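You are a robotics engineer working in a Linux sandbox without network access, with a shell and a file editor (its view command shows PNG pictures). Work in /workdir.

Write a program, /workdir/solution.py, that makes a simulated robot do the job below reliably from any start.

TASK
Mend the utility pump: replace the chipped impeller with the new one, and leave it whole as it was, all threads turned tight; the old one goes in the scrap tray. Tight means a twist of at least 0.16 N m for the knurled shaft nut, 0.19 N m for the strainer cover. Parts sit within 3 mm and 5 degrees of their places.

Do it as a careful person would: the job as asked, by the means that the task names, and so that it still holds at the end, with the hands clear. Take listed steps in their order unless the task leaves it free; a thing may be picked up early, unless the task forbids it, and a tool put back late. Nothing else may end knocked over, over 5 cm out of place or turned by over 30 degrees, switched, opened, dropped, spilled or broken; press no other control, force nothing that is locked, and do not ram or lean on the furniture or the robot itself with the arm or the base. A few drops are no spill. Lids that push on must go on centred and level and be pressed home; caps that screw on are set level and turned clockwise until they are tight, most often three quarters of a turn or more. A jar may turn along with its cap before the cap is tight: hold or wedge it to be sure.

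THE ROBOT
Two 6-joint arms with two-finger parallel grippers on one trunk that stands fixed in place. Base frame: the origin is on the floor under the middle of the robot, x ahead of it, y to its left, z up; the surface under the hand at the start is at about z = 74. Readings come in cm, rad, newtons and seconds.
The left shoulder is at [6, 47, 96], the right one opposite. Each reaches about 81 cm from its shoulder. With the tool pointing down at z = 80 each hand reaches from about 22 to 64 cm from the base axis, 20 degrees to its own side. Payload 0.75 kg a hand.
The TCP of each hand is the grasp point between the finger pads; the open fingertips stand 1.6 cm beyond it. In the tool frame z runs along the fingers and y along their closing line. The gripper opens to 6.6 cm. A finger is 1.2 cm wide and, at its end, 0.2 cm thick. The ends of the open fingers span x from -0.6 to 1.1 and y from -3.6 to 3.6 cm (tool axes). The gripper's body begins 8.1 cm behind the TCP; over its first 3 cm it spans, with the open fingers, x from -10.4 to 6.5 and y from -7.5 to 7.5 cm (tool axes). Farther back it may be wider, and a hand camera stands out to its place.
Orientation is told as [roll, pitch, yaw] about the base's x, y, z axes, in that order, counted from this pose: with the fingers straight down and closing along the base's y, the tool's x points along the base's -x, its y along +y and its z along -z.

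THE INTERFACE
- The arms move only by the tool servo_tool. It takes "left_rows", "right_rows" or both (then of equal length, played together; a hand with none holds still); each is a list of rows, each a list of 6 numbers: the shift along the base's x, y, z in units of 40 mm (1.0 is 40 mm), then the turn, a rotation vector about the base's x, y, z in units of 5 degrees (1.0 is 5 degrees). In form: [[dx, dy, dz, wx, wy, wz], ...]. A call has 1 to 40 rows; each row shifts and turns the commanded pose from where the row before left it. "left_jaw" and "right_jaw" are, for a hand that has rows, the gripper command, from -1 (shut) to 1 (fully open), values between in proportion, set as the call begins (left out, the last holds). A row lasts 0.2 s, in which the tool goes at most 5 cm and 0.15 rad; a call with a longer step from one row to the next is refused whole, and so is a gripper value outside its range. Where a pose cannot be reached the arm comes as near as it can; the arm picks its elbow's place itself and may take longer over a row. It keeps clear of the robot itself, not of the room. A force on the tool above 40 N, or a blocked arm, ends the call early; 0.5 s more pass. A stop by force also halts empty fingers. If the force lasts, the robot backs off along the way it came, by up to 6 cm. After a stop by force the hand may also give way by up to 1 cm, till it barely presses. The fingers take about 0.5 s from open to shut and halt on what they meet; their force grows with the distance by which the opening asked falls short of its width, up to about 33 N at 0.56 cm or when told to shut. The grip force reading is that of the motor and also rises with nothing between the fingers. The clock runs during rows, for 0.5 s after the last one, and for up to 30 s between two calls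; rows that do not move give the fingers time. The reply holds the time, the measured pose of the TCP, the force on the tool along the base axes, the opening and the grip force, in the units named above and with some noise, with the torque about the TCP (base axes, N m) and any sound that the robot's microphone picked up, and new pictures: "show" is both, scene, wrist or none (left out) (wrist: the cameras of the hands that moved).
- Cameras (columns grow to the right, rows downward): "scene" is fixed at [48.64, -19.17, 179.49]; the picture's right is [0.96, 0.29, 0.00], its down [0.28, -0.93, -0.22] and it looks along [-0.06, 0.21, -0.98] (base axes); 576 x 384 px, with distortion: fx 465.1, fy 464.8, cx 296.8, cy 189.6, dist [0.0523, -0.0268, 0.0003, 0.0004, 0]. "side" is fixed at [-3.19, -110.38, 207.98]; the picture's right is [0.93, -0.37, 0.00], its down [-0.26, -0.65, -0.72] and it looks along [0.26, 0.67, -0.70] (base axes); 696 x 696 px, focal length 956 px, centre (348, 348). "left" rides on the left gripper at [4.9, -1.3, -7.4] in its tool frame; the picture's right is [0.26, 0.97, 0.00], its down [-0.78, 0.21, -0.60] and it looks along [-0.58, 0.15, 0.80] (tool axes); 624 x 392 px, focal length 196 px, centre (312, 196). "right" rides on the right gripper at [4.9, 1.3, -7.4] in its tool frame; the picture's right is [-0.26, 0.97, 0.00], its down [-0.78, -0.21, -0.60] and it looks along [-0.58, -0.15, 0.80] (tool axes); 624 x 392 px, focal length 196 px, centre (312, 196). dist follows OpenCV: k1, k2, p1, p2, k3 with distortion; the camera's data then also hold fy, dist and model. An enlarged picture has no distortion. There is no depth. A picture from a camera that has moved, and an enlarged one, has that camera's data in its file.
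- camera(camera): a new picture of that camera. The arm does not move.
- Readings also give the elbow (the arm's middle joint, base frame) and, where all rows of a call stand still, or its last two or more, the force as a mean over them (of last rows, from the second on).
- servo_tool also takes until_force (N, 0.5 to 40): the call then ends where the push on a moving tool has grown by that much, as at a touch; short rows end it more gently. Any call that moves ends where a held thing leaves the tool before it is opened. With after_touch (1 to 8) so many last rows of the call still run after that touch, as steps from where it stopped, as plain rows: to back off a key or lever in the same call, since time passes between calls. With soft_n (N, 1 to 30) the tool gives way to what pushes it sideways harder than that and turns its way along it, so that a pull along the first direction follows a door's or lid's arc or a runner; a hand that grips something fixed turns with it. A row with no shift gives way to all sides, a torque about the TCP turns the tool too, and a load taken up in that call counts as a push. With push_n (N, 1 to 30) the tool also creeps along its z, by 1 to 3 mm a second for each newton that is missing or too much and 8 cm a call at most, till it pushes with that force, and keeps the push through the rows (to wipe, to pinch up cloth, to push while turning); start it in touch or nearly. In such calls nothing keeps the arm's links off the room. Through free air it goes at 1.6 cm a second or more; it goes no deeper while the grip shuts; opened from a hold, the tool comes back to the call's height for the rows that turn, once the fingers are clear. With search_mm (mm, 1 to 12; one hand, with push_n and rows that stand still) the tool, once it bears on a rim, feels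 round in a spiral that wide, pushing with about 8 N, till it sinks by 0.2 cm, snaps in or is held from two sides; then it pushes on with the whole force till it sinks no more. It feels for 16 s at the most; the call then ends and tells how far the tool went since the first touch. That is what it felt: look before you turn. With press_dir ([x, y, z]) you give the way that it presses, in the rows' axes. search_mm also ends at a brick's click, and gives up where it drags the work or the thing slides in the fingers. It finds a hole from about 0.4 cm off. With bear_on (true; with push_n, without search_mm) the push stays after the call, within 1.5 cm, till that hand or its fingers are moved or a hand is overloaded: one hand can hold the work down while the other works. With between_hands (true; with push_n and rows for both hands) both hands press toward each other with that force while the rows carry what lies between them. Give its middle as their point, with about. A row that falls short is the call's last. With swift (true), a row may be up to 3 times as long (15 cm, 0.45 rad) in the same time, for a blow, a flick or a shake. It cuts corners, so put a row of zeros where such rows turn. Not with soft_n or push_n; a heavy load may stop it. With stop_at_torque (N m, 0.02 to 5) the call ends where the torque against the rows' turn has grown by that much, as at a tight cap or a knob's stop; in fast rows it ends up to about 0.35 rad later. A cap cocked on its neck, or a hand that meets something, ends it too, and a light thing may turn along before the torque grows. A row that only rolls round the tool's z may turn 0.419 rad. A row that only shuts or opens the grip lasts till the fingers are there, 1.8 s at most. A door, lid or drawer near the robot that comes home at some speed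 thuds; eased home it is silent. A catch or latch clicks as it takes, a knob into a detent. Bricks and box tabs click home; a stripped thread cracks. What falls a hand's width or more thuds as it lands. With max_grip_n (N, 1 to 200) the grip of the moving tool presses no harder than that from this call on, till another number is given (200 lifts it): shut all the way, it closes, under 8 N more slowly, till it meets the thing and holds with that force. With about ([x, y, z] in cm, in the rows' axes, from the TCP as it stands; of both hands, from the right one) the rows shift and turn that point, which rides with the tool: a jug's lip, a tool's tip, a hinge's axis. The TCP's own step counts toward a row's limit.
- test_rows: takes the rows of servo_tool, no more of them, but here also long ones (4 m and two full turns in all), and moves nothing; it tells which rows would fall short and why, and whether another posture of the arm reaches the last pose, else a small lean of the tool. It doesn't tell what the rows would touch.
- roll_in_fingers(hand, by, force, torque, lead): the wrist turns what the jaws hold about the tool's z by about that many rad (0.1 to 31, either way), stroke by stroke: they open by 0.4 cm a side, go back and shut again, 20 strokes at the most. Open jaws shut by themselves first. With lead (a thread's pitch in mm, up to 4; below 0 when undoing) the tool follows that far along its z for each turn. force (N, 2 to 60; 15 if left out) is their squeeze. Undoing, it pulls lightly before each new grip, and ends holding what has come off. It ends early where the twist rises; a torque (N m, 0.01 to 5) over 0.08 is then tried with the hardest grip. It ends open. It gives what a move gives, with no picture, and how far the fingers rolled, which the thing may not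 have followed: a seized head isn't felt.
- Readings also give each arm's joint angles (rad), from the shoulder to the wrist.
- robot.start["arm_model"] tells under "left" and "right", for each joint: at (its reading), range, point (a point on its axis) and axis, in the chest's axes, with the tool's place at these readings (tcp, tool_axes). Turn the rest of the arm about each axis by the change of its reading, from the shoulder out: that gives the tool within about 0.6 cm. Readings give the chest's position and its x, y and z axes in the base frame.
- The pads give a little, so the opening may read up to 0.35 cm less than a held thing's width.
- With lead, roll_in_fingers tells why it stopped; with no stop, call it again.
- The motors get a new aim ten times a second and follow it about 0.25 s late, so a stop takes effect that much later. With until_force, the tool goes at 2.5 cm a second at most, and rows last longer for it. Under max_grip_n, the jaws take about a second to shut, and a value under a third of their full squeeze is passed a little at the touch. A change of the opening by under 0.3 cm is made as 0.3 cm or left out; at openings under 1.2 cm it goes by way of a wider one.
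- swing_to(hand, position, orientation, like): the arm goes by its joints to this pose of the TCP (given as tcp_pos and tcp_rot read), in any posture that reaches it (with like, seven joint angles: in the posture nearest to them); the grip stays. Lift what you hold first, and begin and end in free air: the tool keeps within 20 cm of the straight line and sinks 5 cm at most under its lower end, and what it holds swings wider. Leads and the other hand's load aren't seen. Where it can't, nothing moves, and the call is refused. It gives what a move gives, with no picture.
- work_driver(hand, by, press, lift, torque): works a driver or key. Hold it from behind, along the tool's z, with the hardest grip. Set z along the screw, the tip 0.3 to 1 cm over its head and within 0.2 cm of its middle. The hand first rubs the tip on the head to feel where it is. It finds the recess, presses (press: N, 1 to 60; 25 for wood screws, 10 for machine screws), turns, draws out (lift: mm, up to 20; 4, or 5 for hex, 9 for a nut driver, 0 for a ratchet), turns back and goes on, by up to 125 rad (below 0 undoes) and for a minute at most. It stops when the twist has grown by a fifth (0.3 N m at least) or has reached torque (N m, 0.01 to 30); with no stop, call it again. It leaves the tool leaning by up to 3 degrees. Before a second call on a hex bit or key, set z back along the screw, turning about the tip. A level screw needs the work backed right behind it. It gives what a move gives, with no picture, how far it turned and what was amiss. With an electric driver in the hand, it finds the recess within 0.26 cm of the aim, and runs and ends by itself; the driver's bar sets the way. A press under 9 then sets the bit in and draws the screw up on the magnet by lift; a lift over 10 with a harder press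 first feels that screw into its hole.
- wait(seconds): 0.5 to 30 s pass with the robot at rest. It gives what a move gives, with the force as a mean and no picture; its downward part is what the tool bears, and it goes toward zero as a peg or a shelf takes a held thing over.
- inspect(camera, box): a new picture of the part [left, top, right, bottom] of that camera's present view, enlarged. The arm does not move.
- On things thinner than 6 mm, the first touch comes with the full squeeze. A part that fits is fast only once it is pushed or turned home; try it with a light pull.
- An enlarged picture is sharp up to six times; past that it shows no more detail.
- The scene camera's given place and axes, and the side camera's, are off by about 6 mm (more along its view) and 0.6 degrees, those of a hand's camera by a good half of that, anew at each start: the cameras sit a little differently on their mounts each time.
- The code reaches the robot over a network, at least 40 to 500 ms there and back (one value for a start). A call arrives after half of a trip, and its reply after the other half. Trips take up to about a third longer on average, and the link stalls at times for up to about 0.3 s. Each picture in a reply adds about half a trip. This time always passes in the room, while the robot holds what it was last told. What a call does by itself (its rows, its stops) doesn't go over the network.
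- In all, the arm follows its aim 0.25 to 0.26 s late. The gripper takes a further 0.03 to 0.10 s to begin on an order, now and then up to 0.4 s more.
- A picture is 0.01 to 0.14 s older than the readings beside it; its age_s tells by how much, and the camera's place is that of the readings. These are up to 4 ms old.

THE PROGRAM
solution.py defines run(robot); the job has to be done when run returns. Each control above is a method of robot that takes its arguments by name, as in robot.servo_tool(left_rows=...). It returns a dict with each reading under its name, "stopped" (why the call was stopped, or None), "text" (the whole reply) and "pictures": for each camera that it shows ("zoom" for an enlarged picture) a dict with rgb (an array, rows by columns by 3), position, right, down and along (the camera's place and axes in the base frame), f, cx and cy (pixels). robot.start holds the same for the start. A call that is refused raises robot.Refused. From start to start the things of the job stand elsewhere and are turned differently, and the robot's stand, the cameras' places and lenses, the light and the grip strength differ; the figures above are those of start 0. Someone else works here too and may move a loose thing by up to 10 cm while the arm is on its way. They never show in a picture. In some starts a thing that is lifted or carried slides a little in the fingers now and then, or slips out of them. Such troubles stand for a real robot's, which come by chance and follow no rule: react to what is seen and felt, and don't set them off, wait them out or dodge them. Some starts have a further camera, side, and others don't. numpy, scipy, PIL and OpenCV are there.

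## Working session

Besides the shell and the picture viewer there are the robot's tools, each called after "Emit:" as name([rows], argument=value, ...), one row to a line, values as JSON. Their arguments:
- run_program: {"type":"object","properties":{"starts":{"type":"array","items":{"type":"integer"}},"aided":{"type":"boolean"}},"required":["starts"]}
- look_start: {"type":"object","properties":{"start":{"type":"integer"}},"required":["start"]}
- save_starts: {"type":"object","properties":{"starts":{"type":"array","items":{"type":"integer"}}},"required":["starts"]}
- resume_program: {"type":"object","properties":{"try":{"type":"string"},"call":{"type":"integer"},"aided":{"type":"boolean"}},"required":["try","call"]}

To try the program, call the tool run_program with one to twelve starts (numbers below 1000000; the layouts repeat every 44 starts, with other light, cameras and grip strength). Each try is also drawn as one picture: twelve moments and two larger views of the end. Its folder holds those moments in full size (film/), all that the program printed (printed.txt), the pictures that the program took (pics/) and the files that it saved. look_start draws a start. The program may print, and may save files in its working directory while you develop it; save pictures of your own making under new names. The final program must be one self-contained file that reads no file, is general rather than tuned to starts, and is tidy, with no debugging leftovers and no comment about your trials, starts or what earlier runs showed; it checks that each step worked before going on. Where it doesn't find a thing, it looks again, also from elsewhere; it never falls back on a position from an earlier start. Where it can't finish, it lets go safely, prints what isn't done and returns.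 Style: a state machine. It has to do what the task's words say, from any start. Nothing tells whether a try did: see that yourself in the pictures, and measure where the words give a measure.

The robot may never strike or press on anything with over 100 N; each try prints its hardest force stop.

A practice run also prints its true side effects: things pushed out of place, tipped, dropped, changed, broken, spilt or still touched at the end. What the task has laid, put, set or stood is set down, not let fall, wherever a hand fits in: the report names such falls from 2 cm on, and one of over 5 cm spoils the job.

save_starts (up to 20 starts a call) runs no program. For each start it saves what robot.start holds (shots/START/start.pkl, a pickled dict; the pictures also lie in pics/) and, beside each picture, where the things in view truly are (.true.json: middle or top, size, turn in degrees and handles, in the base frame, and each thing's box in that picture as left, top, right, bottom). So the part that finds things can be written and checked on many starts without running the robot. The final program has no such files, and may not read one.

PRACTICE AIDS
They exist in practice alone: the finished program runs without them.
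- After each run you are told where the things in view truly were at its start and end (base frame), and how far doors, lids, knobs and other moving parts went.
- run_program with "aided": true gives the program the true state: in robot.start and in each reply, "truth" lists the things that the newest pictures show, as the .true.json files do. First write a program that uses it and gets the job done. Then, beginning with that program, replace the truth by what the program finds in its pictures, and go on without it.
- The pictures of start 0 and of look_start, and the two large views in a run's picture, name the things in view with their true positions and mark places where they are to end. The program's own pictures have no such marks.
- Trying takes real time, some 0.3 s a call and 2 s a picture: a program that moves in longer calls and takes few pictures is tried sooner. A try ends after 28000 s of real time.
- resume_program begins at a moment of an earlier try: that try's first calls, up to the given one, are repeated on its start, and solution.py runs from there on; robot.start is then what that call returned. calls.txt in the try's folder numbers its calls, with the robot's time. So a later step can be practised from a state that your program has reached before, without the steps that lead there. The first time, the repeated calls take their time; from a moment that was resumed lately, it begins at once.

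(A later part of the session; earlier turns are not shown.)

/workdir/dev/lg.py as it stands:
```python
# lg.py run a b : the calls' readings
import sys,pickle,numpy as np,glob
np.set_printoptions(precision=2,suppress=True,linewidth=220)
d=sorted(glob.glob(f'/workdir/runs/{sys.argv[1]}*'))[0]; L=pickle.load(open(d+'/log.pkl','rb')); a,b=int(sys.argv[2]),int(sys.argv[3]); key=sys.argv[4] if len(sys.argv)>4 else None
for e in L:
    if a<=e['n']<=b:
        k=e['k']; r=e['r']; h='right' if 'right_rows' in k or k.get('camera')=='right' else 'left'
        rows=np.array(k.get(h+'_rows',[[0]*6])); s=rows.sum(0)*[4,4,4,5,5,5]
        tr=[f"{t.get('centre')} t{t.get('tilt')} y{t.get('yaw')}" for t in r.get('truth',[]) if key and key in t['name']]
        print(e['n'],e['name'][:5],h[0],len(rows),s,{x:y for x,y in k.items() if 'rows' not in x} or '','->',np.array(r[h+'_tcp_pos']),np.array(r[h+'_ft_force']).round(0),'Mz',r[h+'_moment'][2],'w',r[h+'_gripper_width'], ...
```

```bash
cd /workdir && sed -n '/STATE unscrew cover/,$p' runs/032_start56/trace.txt | cut -c1-200 | head -48; python3 dev/lg.py 032_start56 52 63 cover | cut -c1-240
```

```text
24 t18 STATE unscrew cover real 21
25 t24    go [1]  r [38.87 -0.43 97.99] y-102 [ 4.4 -4.1] F[-12. -16.  -6.] Mz0.09 w5.81 
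26 t25    go [1]  r [38.66 -0.23 96.24] y-102 [ 0.4 -1.5] F[-2. -4.  1.] Mz0.08 w5.81 
27 t25     fit_board [12  0 37 41] d[0.02 0.13 0.14] [-0.1  0.4  0.2] err[0.4 0.4 0.2]
29 t27    level [2]  r [38.12 -0.21 94.73] y-102 [ 2.6 -1.8] F[13. 20.  4.] Mz-0.09 w5.81 
30 t27     fit_thing strainer cover [38.32 -0.13 87.12] y-0 t0.3 [113  30] sh0.95 | [38.5, 0.0, 90.3] [87.2, 93.4] y-90.0 t0
30 t27     fit_pump [38.34 -0.08 87.15] y-1 t0.0 [36 10] sh0.84 [0.01 0.01 0.04]
31 t27     fit_thing strainer cover [38.31 -0.11 87.12] y-0 t0.3 [113  29] sh0.95 | [38.5, 0.0, 90.3] [87.2, 93.4] y-90.0 t0
31 t27     fit_pump [38.33 -0.07 87.14] y-1 t0.0 [36  9] sh0.82 [0.01 0.01 0.05]
32 t29    level [1]  r [38.07 -0.32 96.05] y-102 [ 2.1 -1.4] F[-11. -17.  -5.] Mz-0.08 w5.81 
48 t46    settle [16] True r [38.36 -0.12 93.72] y-102 [ 2.3 -1.3] F[-0.  1.  3.] Mz0.06 w5.81 
49 t47    grab [1] True r [38.29 -0.09 93.68] y-102 [ 2.1 -1.3] F[2. 4. 4.] Mz0.05 w4.09 | [38.5, 0.0, 90.3] [87.2, 93.4] y-90.0 t0
50 t53    roll [1]  r [38.37 -0.12 93.86] y211 [2.5 0. ] F[1. 1. 1.] Mz-0.15 w4.06 | [38.5, 0.0, 90.6] [87.6, 93.7] y-134.0 t0
51 t55    let_go [1]  r [38.38 -0.32 96.09] y212 [ 2.2 -0.2] F[-11. -16.  -5.] Mz-0.1 w5.78 
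52 t58    roll [1]  r [38.38 -0.18 96.06] y-101 [ 2.  -1.3] F[-3. -6.  0.] Mz0.09 w5.78 
53 t58     fit_thing strainer cover [38.34 -0.13 87.48] y1 t0.2 [119  25] sh0.93 | [38.5, 0.0, 90.6] [87.6, 93.7] y-134.0 t0
53 t58     fit_pump [38.37 -0.07 87.17] y-0 t0.0 [38 10] sh0.84 [0.01 0.01 0.05]
53 t58    level [0]  r [38.38 -0.18 96.06] y-101 [ 2.  -1.3] F[-3. -6.  0.] Mz0.09 w5.78 
54 t60    settle [1] True r [38.37 -0.13 93.94] y-101 [ 1.4 -0.9] F[12. 16.  2.] Mz0.08 w5.78 
55 t62    grab [1] True r [38.27 -0.11 93.93] y-101 [ 1.6 -0.9] F[-2. -4. -0.] Mz0.0 w4.16 | [38.5, 0.0, 90.6] [87.6, 93.7] y-134.0 t0
56 t67    roll [1]  r [38.33 -0.38 95.18] y212 [ 2.3 -0.1] F[-6. -7. -2.] Mz-0.06 w4.16 | [38.6, -0.1, 91.9] [88.3, 95.5] y179.0 t5
57 t70    comes_away [1] True r [38.32 -0.41 97.64] y213 [ 2.3 -0.2] F[-3. -5. -0.] Mz0.08 w4.16 | [38.7, 0.0, 94.5] [90.9, 98.1] y179.0 t5
60 t73 STATE park cover real 69
60 t73    free_spot [0] ([ 40.18 -22.05  75.4 ], 2.41)  
61 t74    go [1]  r [ 38.4   -0.36 100.13] y213 [ 5.  -2.4] F[18. 25. 15.] Mz0.1 w4.16 | [38.7, 0.0, 96.5] [92.7, 100.4] y179.0 t8
62 t74   STOP stopped in row 1 (right hand): the force on the tool passed its limit at 40 N (the readings are from after the
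62 t74    go [1] stopped in row 1 (right hand): the force on the tool passed its limit at 40 N (the readings are from after the stop); th r [38.2  -0.6  99.28] y213 [ 3.3 -1.2] F[16. 23. 14.] Mz0.02 w
62 t74 STATE park cover real 71
62 t74    free_spot [0] ([ 40.18 -22.05  75.4 ], 2.41)  
63 t75    go [1]  r [38.34 -0.43 99.23] y213 [ 3.8 -1.5] F[ 8. 10.  4.] Mz0.02 w4.16 | [38.7, 0.0, 96.0] [92.3, 99.8] y179.0 t7
64 t76    go [1]  r [38.22 -0.61 99.27] y212 [ 3.3 -1.2] F[17. 24. 14.] Mz0.08 w4.16 | [38.6, -0.2, 96.1] [92.3, 99.8] y178.0 t7
65 t77    go [1]  r [38.29 -0.57 99.21] y208 [ 3.4 -1.2] F[4. 7. 0.] Mz0.13 w4.16 | [38.7, -0.2, 96.0] [92.3, 99.7] y175.0 t7
66 t78    go [1]  r [38.37 -0.99 99.19] y204 [ 2.6 -1.1] F[12. 18.  9.] Mz0.16 w4.16 | [38.8, -0.7, 96.0] [92.4, 99.7] y171.0 t6
67 t78    go [1]  r [38.61 -1.31 99.25] y201 [ 2.3 -0.8] F[10. 15.  7.] Mz0.11 w4.16 | [38.9, -1.0, 96.0] [92.4, 99.6] y167.0 t5
68 t78     fit_board [29 45 13 33] d[-0.06 -0.08 -0.06] [0.4 0.2 0.3] err[0.3 0.2 0.1]
69 t80   STOP stopped in row 2 (right hand): the force on the tool passed its limit at 40 N (the readings are from after the
69 t80    go [1] stopped in row 2 (right hand): the force on the tool passed its limit at 40 N (the readings are from after the stop); th r [38.46 -1.25 98.97] y200 [ 1.2 -0.5] F[15. 22. 14.] Mz-0.01 
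69 t80 STATE park cover real 76
69 t80    free_spot [0] ([ 40.18 -22.05  75.4 ], 2.41)  
70 t81    go [1]  r [38.48 -1.21 98.86] y200 [ 1.3 -0.6] F[20. 27. 16.] Mz0.01 w4.16 | [38.9, -1.2, 95.6] [92.0, 99.1] y168.0 t5
71 t81    go [1]  r [38.46 -1.28 98.85] y197 [ 1.  -0.4] F[13. 18.  9.] Mz0.07 w4.16 | [38.8, -1.3, 95.5] [92.0, 99.1] y165.0 t4
72 t82   STOP stopped in row 2 (right hand): the force on the tool passed its limit at 40 N (the readings are from after the
72 t82    go [1] stopped in row 2 (right hand): the force on the tool passed its limit at 40 N (the readings are from after the stop); th r [38.36 -1.71 98.57] y194 [-0.3  0.2] F[ 6. 10.  6.] Mz-0.08 
72 t82 STATE park cover real 79
72 t82    free_spot [0] ([ 40.18 -22.05  75.4 ], 2.41)  
73 t83    go [1]  r [38.44 -1.61 98.55] y195 [-0.2  0.1] F[7. 8. 4.] Mz-0.12 w4.16 | [38.7, -1.7, 95.2] [91.8, 98.6] y162.0 t3
74 t84    go [1]  r [38.38 -1.68 98.55] y195 [-0.3  0.3] F[20. 28. 16.] Mz0.03 w4.16 | [38.7, -1.7, 95.2] [91.8, 98.6] y162.0 t3
75 t85   STOP stopped in row 2 (right hand): the force on the tool passed its limit at 40 N (the readings are from after the
52 servo r 15 [   0.      0.      0.      3.51   19.68 -312.75]  -> [38.84 -0.42 96.08] [-3. -6.  0.] Mz 0.09 w 5.78 [38.5, 0.0, 90.6] t0 y-134.0 
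53 inspe r 1 [0 0 0 0 0 0] {'camera': 'right', 'box': [170, 41, 452, 218]} -> [38.84 -0.42 96.08] [-3. -6.  0.] Mz 0.09 w 5.78 [38.5, 0.0, 90.6] t0 y-134.0 
54 servo r 5 [-0.08 -0.02 -1.2   0.    0.   -0.  ]  -> [38.83 -0.37 93.96] [12. 16.  2.] Mz 0.08 w 5.78 [38.5, 0.0, 90.6] t0 y-134.0 
55 servo r 3 [0. 0. 0. 0. 0. 0.] {'right_jaw': -1.0} -> [38.73 -0.35 93.95] [-2. -4. -0.] Mz 0.0 w 4.16 [38.5, 0.0, 90.6] t0 y-134.0 
56 servo r 23 [  0.     0.     0.35  -3.52 -19.72 313.34]  -> [38.79 -0.62 95.2 ] [-6. -7. -2.] Mz -0.06 w 4.16 [38.6, -0.1, 91.9] t5 y179.0 
57 servo r 10 [0. 0. 0. 0. 0. 0.] {'push_n': 3, 'press_dir': [0, 0, 1]} -> [38.78 -0.65 97.66] [-3. -5. -0.] Mz 0.08 w 4.16 [38.7, 0.0, 94.5] t5 y179.0 
58 servo r 5 [ 0.    0.    1.88  1.01 -0.67 -0.01]  -> [38.78 -0.63 97.69] [-3. -5.  0.] Mz 0.04 w 4.16 [38.7, 0.0, 94.5] t5 y179.0 
59 servo r 5 [ 0.   -0.01  1.85  1.03 -0.68 -0.01]  -> [38.74 -0.68 98.11] [-2. -4.  1.] Mz 0.11 w 4.16 [38.7, 0.0, 94.9] t6 y179.0 
60 servo r 4 [ 0.02  0.02  1.43  1.   -0.66 -0.01]  -> [38.66 -0.84 99.03] [-1. -2. -0.] Mz 0.08 w 4.16 [38.7, -0.1, 95.9] t6 y179.0 
61 servo r 2 [ 0.    0.    1.45  3.98 -2.63 -0.33]  -> [ 38.86  -0.6  100.15] [18. 25. 15.] Mz 0.1 w 4.16 [38.7, 0.0, 96.5] t8 y179.0 
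62 servo r 27 [   1.99  -21.51    0.     -7.63   17.65 -175.72]  -> [38.66 -0.84 99.3 ] [16. 23. 14.] Mz 0.02 w 4.16 [38.5, -0.2, 96.1] t7 y179.0 stopped in row 1 (right hand): the force on the tool passed 
63 servo r 2 [ 0.    0.    1.18  6.06 -4.04 -0.06]  -> [38.8  -0.67 99.25] [ 8. 10.  4.] Mz 0.02 w 4.16 [38.7, 0.0, 96.0] t7 y179.0 
```

```bash
cd /workdir; ls; wc -l src/*.py dev/dbg.py
```

```text
__pycache__
dev
m.png
m1.png
m2.png
ov.png
ov.py
pics
runs
shots
solution.py
src
src_old
start0
   76 src/a_geom.py
  216 src/b_view.py
  253 src/c_shapes.py
  353 src/e_hand.py
  295 src/f_bench.py
  388 src/g_job.py
  110 dev/dbg.py
 1691 total
```

```bash
cd /workdir; cat src/a_geom.py src/b_view.py
```

```text
import itertools
import re
from collections import Counter
from dataclasses import dataclass

import cv2
import numpy as np
from scipy.spatial.transform import Rotation

UP = np.array([0.0, 0.0, 1.0])
DOWN = np.diag([-1.0, 1.0, -1.0])           # tool axes with the fingers straight down
DEG = np.pi / 180


# ---------------------------------------------------------------- geometry

def turn(vector):
    return Rotation.from_rotvec(vector).as_matrix()


def spin(angle):
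    return turn(UP * angle)


def rotvec(R):
    return Rotation.from_matrix(R).as_rotvec()


def unit(v):
    return v / np.linalg.norm(v, axis=-1, keepdims=True)


def size(v):
    return float(np.linalg.norm(v))


def wrap(angle, period=2 * np.pi):
    return (angle + period / 2) % period - period / 2


def swing(a, b):
    """The rotation vector that takes direction a to direction b by the shortest way."""
    axis = np.cross(a, b)
    return axis / max(size(axis), 1e-12) * np.arctan2(size(axis), a @ b)


class Pose:
    """A place p and axes R; a @ b chains poses, pose(points) maps points."""

    def __init__(self, p=(0, 0, 0), R=np.eye(3)):
        self.p, self.R = np.array(p, float), np.array(R, float)

    def __matmul__(self, other):
        return Pose(self(other.p), self.R @ other.R)

    def __call__(self, points):
        return np.asarray(points, float) @ self.R.T + self.p

    def inv(self):
        return Pose(-self.R.T @ self.p, self.R.T)

    def moved(self, shift=(0, 0, 0), rotation=(0, 0, 0), pivot=None):
        Q = turn(np.array(rotation, float))
        pivot = self.p if pivot is None else pivot
        return Pose(pivot + Q @ (self.p - pivot) + shift, Q @ self.R)

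    def raised(self, dz):
        return self.moved(UP * dz)

    @property
    def yaw(self):
        return float(np.arctan2(self.R[1, 0] - self.R[0, 1], self.R[0, 0] + self.R[1, 1]))

    @property
    def tilt(self):
        return float(np.arccos(np.clip(self.R[2, 2], -1, 1)))


# ---------------------------------------------------------------- pictures and edge fitting

def level_grid(centre, half, step):
    s = np.arange(-half, half + step / 2, step)
    return np.stack(np.broadcast_arrays(s[:, None], s[None, :], 0.0), -1) + centre


class View:
    """A picture, its lens and the pose of its camera (x right, y down, z along)."""

    def __init__(self, picture, pose=None):
        self.rgb = np.asarray(picture["rgb"], np.float32)
        self.height, self.width = self.rgb.shape[:2]
        self.f = np.array([picture["f"], picture.get("fy", picture["f"])])
        self.centre = np.array([picture["cx"], picture["cy"]])
        self.dist = picture.get("dist")
        axes = np.array([picture["right"], picture["down"], picture["along"]]).T
        self.pose = pose or Pose(picture["position"], turn(rotvec(axes)))
        self.clear = np.zeros((self.height, self.width), np.uint8)
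        self.clear[3:-3, 3:-3] = 1
        self.cache = {}

    def distort(self, xy):
        if self.dist is None:
            return xy
        k1, k2, p1, p2, k3 = self.dist
        x, y = xy[..., 0], xy[..., 1]
        r2 = np.minimum(x * x + y * y, 2.0)
        k = 1 + r2 * (k1 + r2 * (k2 + r2 * k3))
        return np.stack([x * k + 2 * p1 * x * y + p2 * (r2 + 2 * x * x),
                         y * k + 2 * p2 * x * y + p1 * (r2 + 2 * y * y)], -1)

    def pixels(self, points):
        q = (np.asarray(points) - self.pose.p) @ self.pose.R
        return self.distort(q[..., :2] / np.maximum(q[..., 2:], 0.05)) * self.f + self.centre

    def on_plane(self, point, z):
        """Where the line of sight through a point meets the level plane at height z."""
        ray = point - self.pose.p
        return self.pose.p + ray * (z - self.pose.p[2]) / ray[2]

    def hide(self, points):
        """Marks what lies behind the hull of these points as out of sight."""
        hull = cv2.convexHull(np.clip(self.pixels(points), -2e4, 2e4).astype(np.int32))
        cv2.fillConvexPoly(self.clear, hull, 0)

    def shows(self, u):
        column, row = np.moveaxis(np.clip(u, 0, [self.width - 1, self.height - 1]).astype(int), -1, 0)
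        return self.clear[row, column] > 0

    def scale(self, point):
        """Pixels to a cm at this point."""
        return self.f[0] / max((point - self.pose.p) @ self.pose.R[:, 2], 1.0)

    def channel(self, name, blur=0.7):
        if (name, blur) not in self.cache:
            rgb = cv2.GaussianBlur(self.rgb, (0, 0), blur)
            r, g, b = np.moveaxis(rgb, 2, 0)
            total = r + g + b
            self.cache[name, blur] = {
                "light": lambda: total / 3,
                "shade": lambda: np.log(total / 3 + 20),
                "colour": lambda: np.log(rgb + 25),
                "warm": lambda: (r - b) / (total + 90),
                "yellow": lambda: ((r + g) / 2 - b) / ((r + g) / 2 + 20),
                "red": lambda: (r - np.maximum(g, b)) / (r + 30),
            }[name]()
        return self.cache[name, blur]

    def sample(self, name, u, blur=0.7):
        channel = self.channel(name, blur)
        at = np.clip(u - 0.5, -1, 1e4).astype(np.float32).reshape(-1, u.shape[-2], 2)
        values = cv2.remap(channel, at, None, cv2.INTER_LINEAR, borderMode=cv2.BORDER_REPLICATE)
        return values.reshape(u.shape[:-1] + channel.shape[2:])

    def top_down(self, name, centre, half, step):
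        """The channel on a level square round centre: its values, and which of them are in view."""
        u = self.pixels(level_grid(centre, half, step))
        blur = max(0.5, round(0.4 * step * self.scale(centre), 1))
        return self.sample(name, u, blur), self.shows(u)


class Edges:
    """Points on a thing's edges, in its own frame. Seen from above, the thing lies left of the tangents.

    sign is +1 where the channel is higher on the thing than beside it, -1 where lower, 0 for any change of colour.
    least is the smallest step in the channel that counts; lit leaves out edges that border on something dark.
    """

    def __init__(self, points, tangents, channel="colour", sign=0, least=0.05, lit=False):
        self.points, self.tangents = points, tangents
        self.channel, self.sign, self.least, self.lit = channel, sign, least, lit

    def contrast(self, step):
        return step * self.sign if self.sign else np.linalg.norm(step, axis=-1)


def line(a, b, n):
    a, b = np.array(a, float), np.array(b, float)
    return a + (b - a) * ((np.arange(n) + 0.5) / n)[:, None], np.tile(unit(b - a), (n, 1))


def arc(radius, z, n, middle=0.0, half=np.pi, centre=(0, 0)):
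    a = middle + half * (2 * (np.arange(n) + 0.5) / n - 1)
    outward = np.c_[np.cos(a), np.sin(a), np.zeros(n)]
    return radius * outward + [*centre, z], np.cross(UP, outward)


def joined(parts):
    return tuple(np.concatenate(column) for column in zip(*parts))


def all_round(n, *parts):
    """Edges repeated n times round the z axis."""
    points, tangents = joined(parts)
    return joined([(points @ Q.T, tangents @ Q.T) for Q in turn(np.outer(np.arange(n) * 2 * np.pi / n, UP))])


def project_edges(view, points, tangents):
    """Edge points in the picture, with the picture's outward normals."""
    u = view.pixels(points)
    t = view.pixels(points + 0.01 * tangents) - u
    return u, np.stack([-t[..., 1], t[..., 0]], -1) / (np.linalg.norm(t, axis=-1, keepdims=True) + 1e-9)


def well_lit(view, *places):
    dark = 0.27 * np.percentile(view.channel("light")[::4, ::4], 85)
    return np.min([view.sample("light", u) for u in places], axis=0) > dark


def match_edges(view, edges, pose, reach, grain=1.0):
    """Searches across each edge point for the step in the picture: which were found, where, and the normals."""
    u, n = project_edges(view, pose(edges.points), edges.tangents @ pose.R.T)
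    s = grain * np.arange(-reach - 1.5, reach + 1.51, 0.5)
    side = grain * np.c_[-n[:, 1], n[:, 0]]
    profile = sum(view.sample(edges.channel, u[:, None] + s[:, None] * n[:, None] + o * side[:, None], 0.7 * grain)
                  for o in (-1, 0, 1)) / 3
    step, s = edges.contrast(profile[:, :-4] - profile[:, 4:]), s[2:-2]
    k = (step * (1 - 0.4 * (s / s[-1]) ** 2)).argmax(1)
    rows = np.arange(len(u))
    for _ in range(2):
        k = np.clip(k, 1, len(s) - 2)
        k = k - 1 + np.stack([step[rows, k + i] for i in (-1, 0, 1)]).argmax(0)
    found = (k > 0) & (k < len(s) - 1)
    k = np.clip(k, 1, len(s) - 2)
    a, b, c = (step[rows, k + i] for i in (-1, 0, 1))
    at = u + n * (s[k] + grain * np.clip(0.25 * (a - c) / (a - 2 * b + c - 1e-9), -0.5, 0.5))[:, None]
    found &= (b > edges.least) & view.shows(at)
    if edges.lit:
        found &= well_lit(view, at + 3 * n, at - 3 * n)
    return found, at, n


def best_poses(view, shape, guess, shifts, turns, gap, pivot=None, keep=1):
    """Of all these shifts and turns of a guess, those that best lay the thing's edges on steps gap pixels wide."""
    turned = [guess.moved(rotation=w, pivot=pivot) for w in turns]
    shifts = np.array(shifts, float)[:, None, None]
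    score = 0.0
    for edges in shape(guess.inv()(view.pose.p)):
        points = shifts + np.array([T(edges.points) for T in turned])
        u, n = project_edges(view, points, np.array([edges.tangents @ T.R.T for T in turned]))
        inner, outer = u - gap * n, u + gap * n
        step = edges.contrast(view.sample(edges.channel, inner, gap / 2) - view.sample(edges.channel, outer, gap / 2))
        usable = view.shows(u) & (well_lit(view, inner, outer) if edges.lit else True)
        score = score + (np.tanh(step / (4 * edges.least)) * usable).sum(-1)
    best = np.unravel_index(np.argsort(-score, axis=None)[:keep], score.shape)
    return [turned[j].moved(shifts[i, 0, 0]) for i, j in zip(*best)]


def lattice(half, step, *axes):
    """All sums of multiples of step along the axes, up to half each way."""
    s = step * np.arange(-round(half / step), round(half / step) + 1)
    return np.array(list(itertools.product(s, repeat=len(axes)))) @ np.array(axes, float)


class Fit:
    """A fitted pose, how many of each group's edge points agree with it or are in sight, and its standard errors."""

    def __init__(self, pose, agree, seen, errors):
        self.pose, self.agree, self.seen, self.errors = pose, np.array(agree), np.array(seen), errors
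        self.count = int(self.agree.sum())
        self.share = self.count / max(self.seen.sum(), 1)


def fit_edges(view, shape, pose, sigma, reaches, prior=None, pivot=None, noise=0.5, grain=1.0):
    """Moves a rigid thing until its edges lie on those in the picture.

    shape(eye) gives the edges as seen from that point of the thing's frame. sigma holds how far the
    pose may differ from the prior in x, y, z (cm) and about x, y, z (rad), turning about pivot.
    reaches and noise count in units of grain pixels.
    """
    prior = prior or pose
    pivot = prior.p if pivot is None else pivot
    anchor = prior.inv()(pivot)
    stiffness = np.diag(1 / np.square(sigma))
    for reach in reaches:
        groups = shape(pose.inv()(view.pose.p))
        matches = [match_edges(view, edges, pose, reach, grain) for edges in groups]
        points, at, n = joined([(e.points[f], a[f], m[f]) for e, (f, a, m) in zip(groups, matches)])
        width = grain * max(noise, reach / 4)
        for _ in range(5):
            P, centre = pose(points), pose(anchor)
            u = view.pixels(P)
            miss = ((at - u) * n).sum(1)
            slope = np.stack([((view.pixels(P + 0.01 * e) - u) * n).sum(1) / 0.01 for e in np.eye(3)], 1)
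            A = np.c_[slope, np.cross(P - centre, slope)]
            weight = 1 / (1 + (miss / width) ** 2) ** 2 / (2 * width) ** 2
            off = np.r_[centre - pivot, rotvec(pose.R @ prior.R.T)]
            normal = A.T @ (A * weight[:, None]) + stiffness
            d = np.linalg.solve(normal, A.T @ (weight * miss) - stiffness @ off)
            pose = pose.moved(d[:3], d[3:], centre)
    places = [view.pixels(pose(edges.points)) for edges in groups]
    agree = [np.sum(f & (np.abs(((a - u) * m).sum(1)) < 2 * noise * grain)) for u, (f, a, m) in zip(places, matches)]
    return Fit(pose, agree, [view.shows(u).sum() for u in places], np.sqrt(np.diag(np.linalg.inv(normal))))
```

```bash
cd /workdir; cat src/c_shapes.py
```

```text
# ---------------------------------------------------------------- the things, in cm

TABLE_Z = 74.0
BOARD_Z = 75.4
BOARD_HALF = np.array([11.5, 27.0])
FLANGE = np.array([2.0, 0.0, 11.8])         # the middle of the pump's flange, from the middle of the board's top
FLANGE_RADIUS = 5.49
HEX_TOP, SHAFT_TOP = 2.05, 3.3              # above the flange
TRAY_FLOOR = 0.4
FINGER_TIP = 1.6


def box_outline(eye, half, bottom, top, n, *looks):
    """The outline of a box: the lower edges of the sides that face the eye, the upper edges of the others."""
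    corners = half * np.array([[1, -1], [1, 1], [-1, 1], [-1, -1]])
    groups = []
    for a, b in zip(corners, np.roll(corners, -1, 0)):
        outward = (a + b) / 2
        z = bottom if (eye[:2] - outward) @ outward > 0 else top
        groups.append(Edges(*line([*a, z], [*b, z], n), *looks))
    return groups


def board_shape(eye):
    return box_outline(eye, BOARD_HALF, TABLE_Z - BOARD_Z, 0.0, 50, "warm", 1, 0.012, True)


def tray_shape(eye):
    return box_outline(eye, np.array([6.0, 6.0]), 0.0, 2.6, 20, "red", 1, 0.08)


def pump_shape(eye):
    """The dark flange and its four bright screws."""
    return [Edges(*arc(FLANGE_RADIUS, 0, 96), "shade", -1, 0.12),
            Edges(*all_round(4, arc(0.286, 0.24, 8, centre=(3.352, 3.352))), "shade", 1, 0.1)]


def cover_shape(eye):
    """The ring of slots, where the knob doesn't hide it, and the knob's top."""
    z, a, b, w = 4.35, 2.6, 3.79, 0.12
    points, tangents = all_round(24, line([a + 0.2, -w, z], [b - 0.1, -w, z], 2), line([b, -w, z], [b, w, z], 1),
                                 line([b - 0.1, w, z], [a + 0.2, w, z], 2), line([a, w, z], [a, -w, z], 1))
    past_knob = points + (eye - points) * (6.2 - z) / (eye[2] - z)
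    seen = np.hypot(*past_knob[:, :2].T) > 2.1
    return [Edges(points[seen], tangents[seen], "shade", -1, 0.06), Edges(*arc(2.05, 6.2, 36))]


def nut_shape(eye):
    """The top face, the mouth of the bore and the near side of the foot."""
    return [Edges(*arc(1.085, 1.37, 48)), Edges(*arc(0.513, 1.37, 24)), Edges(*arc(0.432, 1.28, 24)),
            Edges(*arc(1.09, 0.17, 20, np.arctan2(eye[1], eye[0]), 0.8))]


def impeller_shape(eye):
    """The tops of the six vanes, one by one, then the rim, the hub and its hexagonal bore."""
    turns = [spin((12 + 60 * k) * DEG) for k in range(6)]
    vanes = [Edges(*joined([line(Q @ [1.1, y, 1.33], Q @ [2.65, y, 1.33], 7) for y in (-0.784, -0.568)])) for Q in turns]
    return vanes + [Edges(*arc(2.7, 0.33, 60)), Edges(*arc(1.1, 1.48, 30)),
                    Edges(*all_round(6, line([0.28, 0.617, 1.48], [-0.28, 0.617, 1.48], 5)))]


def finger_shape(opening):
    """The outline of both fingertips in the tool's frame, as the hand's camera sees it."""
    def shape(eye):
        groups = []
        for s in (-1, 1):
            near, far = (np.array([x, 0.04 + s * opening / 2, FINGER_TIP]) for x in (0.82, -0.18))
            outer = near + [0, s * 0.15, 0]
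            path = [outer + 1.2 * np.array([0.195, s * 0.46, -1]), outer, near, far, far + [-0.33, s * 0.085, -1]][::s]
            sides = [line(a, b, 16) for a, b in zip(path, path[1:]) if size(a - b) > 0.5]
            groups.append(Edges(*joined(sides), "light", -1, 8))
        return groups
    return shape


def finger_hulls(opening):
    """The corners of a hull round each finger, in the tool's frame."""
    sections = [(FINGER_TIP + 0.05, -0.22, 0.87, 0.02, 0.2), (-4.0, -2.0, 2.1, 0.4, 3.2), (-7.0, -2.8, 2.1, 0.4, 3.8)]
    return [[(x, s * (opening / 2 + y), z) for z, x0, x1, y0, y1 in sections for x in (x0, x1) for y in (y0, y1)]
            for s in (-1, 1)]


@dataclass(eq=False)
class Thread:
    lead: float         # cm a turn
    mouth: float        # height of the part's foot above the flange where the thread begins
    rim: float          # the same where it rests on top instead of entering
    play: float         # how far off the axis it may be and still enter
    twist: float        # N m that count as tight


@dataclass(eq=False)
class Thing:
    """A loose thing. Its frame lies in the middle of its foot."""
    name: str
    shape: object
    radius: float
    height: float
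    period: float       # its looks repeat after this turn; 0 for a round thing
    rings: tuple        # radius, half width, height and way (1 round, -1 spokewise) of the edges that give it away
    channel: str        # where its colour stands out, and at which height
    face: float
    width: float = 0    # the opening that holds it, and the one to come down with
    gape: float = 0
    pinch: float = 0    # the height at which the pads take it, and how far from the tool's axis
    ahead: float = 0
    seat: float = 0     # height of its foot above the flange when it is home
    thread: Thread = None

    def hull(self, pose, margin=0.0):
        return pose(np.concatenate([arc(self.radius + margin, z, 12)[0] for z in (0, min(self.height, self.face + 0.6))]))


IMPELLER_RINGS = (2.7, 0.16, 0.33, 1), (0.66, 0.14, 1.48, 1)
COVER = Thing("strainer cover", cover_shape, 4.2, 6.2, 15 * DEG, ((3.2, 0.6, 4.35, -1),), None, 4.35,
              4.12, 5.8, 5.3, 0.05, 0.0, Thread(0.4, 0.6, 1.0, 0.35, 0.19))
NUT = Thing("shaft nut", nut_shape, 1.13, 1.35, 0, ((1.09, 0.13, 1.35, 1), (0.47, 0.13, 1.35, 1)), "yellow", 0.95,
            2.12, 3.6, 1.0, 0.1, 2.3, Thread(0.125, 3.1, SHAFT_TOP, 0.2, 0.16))
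OLD = Thing("chipped impeller", impeller_shape, 2.85, 1.3, 60 * DEG, IMPELLER_RINGS, "red", 0.7, 5.48, 6.6, 0.95, 0.3, 1.0)
NEW = Thing("new impeller", impeller_shape, 2.85, 1.3, 60 * DEG, IMPELLER_RINGS, "yellow", 0.7, 5.48, 6.6, 0.95, 0.3, 1.0)
TRAY = Thing("scrap tray", tray_shape, 6.5, 2.6, 90 * DEG, (), "red", 1.5)


# ---------------------------------------------------------------- finding things in pictures

def offsets(radius, step):
    """The places of a filter's cells, as complex numbers in cm."""
    s = step * np.arange(-int(radius / step), int(radius / step) + 1)
    return s[:, None] + 1j * s[None, :]


def filtered(values, kernel):
    return cv2.filter2D(values.astype(np.float32), -1, (kernel / np.abs(kernel).sum()).astype(np.float32))


def blob_map(view, thing, centre, half, step):
    """By how much a disc at each place is higher in the thing's channel than nearly all of what lies round it."""
    values, shown = view.top_down(thing.channel, centre + UP * thing.face, half, step)
    radius = thing.radius
    d = offsets(1.9 * radius + 0.6, step)
    around = [filtered(values * shown, np.abs(d - (1.4 * radius + 0.4) * np.exp(1j * a)) < 0.4 * radius)
              for a in np.arange(8) * np.pi / 4]
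    return filtered(values * shown, np.abs(d) < 0.85 * radius) - np.maximum(np.sort(around, axis=0)[-2], 0)


def ring_map(view, thing, centre, half, step):
    """How well the edges round each place run like the thing's rings."""
    scores = []
    for radius, width, z, way in thing.rings:
        values, shown = view.top_down("colour", centre + UP * z, half, step)
        gx, gy = np.gradient(values, step, axis=(0, 1))
        stripes = shown * ((gx + 1j * gy) ** 2).mean(-1) / ((gx * gx + gy * gy).mean(-1) + 0.06)
        d = offsets(radius + width, step)
        ring = way * np.exp(2j * np.angle(d)) * (np.abs(np.abs(d) - radius) < width)
        scores.append((filtered(stripes.real, ring.real) + filtered(stripes.imag, ring.imag)) * 2 / np.pi)
    return (np.min(scores, axis=0) + np.mean(scores, axis=0)) / 2


def likely_places(view, thing, centre, half):
    """Where on the level of centre, and within half cm of it, the thing's foot may stand; the likeliest first."""
    places = []
    cues = [(ring_map, 0.12, 0.2)] * bool(thing.rings) + [(blob_map, max(0.2, thing.radius / 8), 0.04)] * bool(thing.channel)
    for cue, step, least in cues:
        score = cue(view, thing, centre, half + thing.radius, step)
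        grid = level_grid(centre, half + thing.radius, step)
        score[np.abs(grid - centre).max(-1) > half] = 0
        for _ in range(3):
            if score.max() > least:
                peak = grid[np.unravel_index(score.argmax(), score.shape)]
                score[np.linalg.norm(grid - peak, axis=-1) < 1.5 * thing.radius] = 0
                places += [peak] * all(size(peak - place) > 0.5 for place in places)
    return places


def fit_thing(view, thing, guess, doubt, depth=0.5, tilt=2 * DEG):
    """The thing's best fit within about doubt cm of the guess; a poor one is sought again more finely."""
    fit = fit_near(view, thing, guess, doubt, depth, tilt)
    if fit.share < 0.62:
        fit = max(fit, fit_near(view, thing, Pose(fit.pose.p, guess.R), doubt / 2, depth, tilt), key=lambda fit: fit.count)
    return fit


def fit_near(view, thing, guess, doubt, depth, tilt):
    middle = guess([0, 0, thing.face])
    scale, ray = view.scale(middle), middle - view.pose.p
    step = max(doubt / 7, 0.7 / scale)
    yaws = np.arange(-0.5, 0.5, 1 / 15) * thing.period if thing.period else [0.0]
    shifts = lattice(doubt, step, *view.pose.R.T[:2])[:, None] + lattice(depth, step * size(ray) / thing.radius, unit(ray))
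    starts = best_poses(view, thing.shape, guess, shifts.reshape(-1, 3), [guess.R[:, 2] * yaw for yaw in yaws],
                        max(1.5, 0.7 * step * scale), middle, keep=4)
    fits = [fit_edges(view, thing.shape, start, [doubt, doubt, depth, tilt, tilt, 0.3], [7, 5, 3, 2, 2], start, middle,
                      grain=max(1.0, round(scale / 40, 1))) for start in starts]
    return max(fits, key=lambda fit: fit.count)


def is_like(view, thing, fit):
    """Tells the two impellers apart, and a fit of the whole tray from one that has slid along two of its sides."""
    if thing in (OLD, NEW):
        u = view.pixels(fit.pose(arc(1.9, 0.4, 40)[0]))
        red, yellow = (np.median(view.sample(name, u)) for name in ("red", "yellow"))
        return (red < 0.33 * yellow) == (thing is NEW)
    return thing is not TRAY or np.all(fit.agree >= 0.25 * fit.seen - 1)


def fit_pump(view, guess, doubt):
    scale = view.scale(guess.p)
    step = max(doubt / 8, 0.7 / scale)
    start, = best_poses(view, pump_shape, guess, lattice(doubt, step, *view.pose.R.T[:2]), [np.zeros(3)], max(1.5, step * scale))
    return fit_edges(view, pump_shape, start, [doubt, doubt, 0.4, 0.3 * DEG, 0.3 * DEG, 3 * DEG], [7, 5, 3, 2, 2], guess)


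def find_board(view):
    """The board's fit in a picture of the whole bench."""
    bench = np.array([42.0, 0.0, BOARD_Z]), 70, 1.0
    values, grid = view.top_down("warm", *bench)[0], level_grid(*bench)
    maps = {}
    for yaw in np.arange(-45, 46, 5) * DEG:
        d = offsets(36, 1.0) * np.exp(-1j * yaw)
        out = np.maximum(np.abs(d.real) - BOARD_HALF[0], np.abs(d.imag) - BOARD_HALF[1])
        inner, outer = np.abs(out + 2) < 2, np.abs(out - 2) < 2
        maps[yaw] = filtered(values, inner / inner.sum() - outer / outer.sum())[40:-40, 30:-30]
    yaw = max(maps, key=lambda yaw: maps[yaw].max())
    guess = Pose(grid[40:-40, 30:-30][np.unravel_index(maps[yaw].argmax(), maps[yaw].shape)], spin(yaw))
    return fit_edges(view, board_shape, guess, [3, 3, 0.01, 1e-4, 1e-4, 0.1], [10, 6, 4, 3, 3], noise=1.0)


def fit_board(view, board, pivot, lost):
    """Where the board seems to be in a hand's view; lost means that the hand's error isn't known yet."""
    sigma = [1.5] * 3 + [4 * DEG] * 3 if lost else [0.6] * 3 + [1.2 * DEG] * 3
    guesses = [board]
    if lost:
        turns = lattice(10 * DEG, 2 * DEG, *np.eye(3))
        guesses = best_poses(view, board_shape, board, [np.zeros(3)], turns, 5, view.pose.p, keep=4)
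    fits = [fit_edges(view, board_shape, guess, sigma, [12, 8, 5, 3, 2, 2], board, pivot, 0.35) for guess in guesses]
    return max(fits, key=lambda fit: fit.count)


def nominal_mount(side):
    s = 1 if side == "left" else -1
    axes = [[s * 0.257, 0.9665, 0], [-0.775, s * 0.2055, -0.5975], [-0.577, s * 0.153, 0.802]]
    return Pose([4.86, -s * 1.28, -7.4], turn(rotvec(np.array(axes).T)))


def find_mount(picture, side, opening):
    """The pose of a hand's camera in the tool's frame, from where it sees the fingertips; None if it doesn't."""
    mount = nominal_mount(side)
    view, shape = View(picture, mount), finger_shape(opening)
    k = view.f[0] / 200
    guess, = best_poses(view, shape, Pose(), lattice(1.08, 0.12, *mount.R.T), [np.zeros(3)], 1.5 * k)
    fit = fit_edges(view, shape, guess, [0.4] * 3 + [0.35 * DEG] * 3, [4 * k, 3 * k, 1.5 * k, k, 2], Pose(), mount.p, 0.7)
    return fit.pose.inv() @ mount if np.all(fit.agree > 0.6 * fit.seen) else None
```

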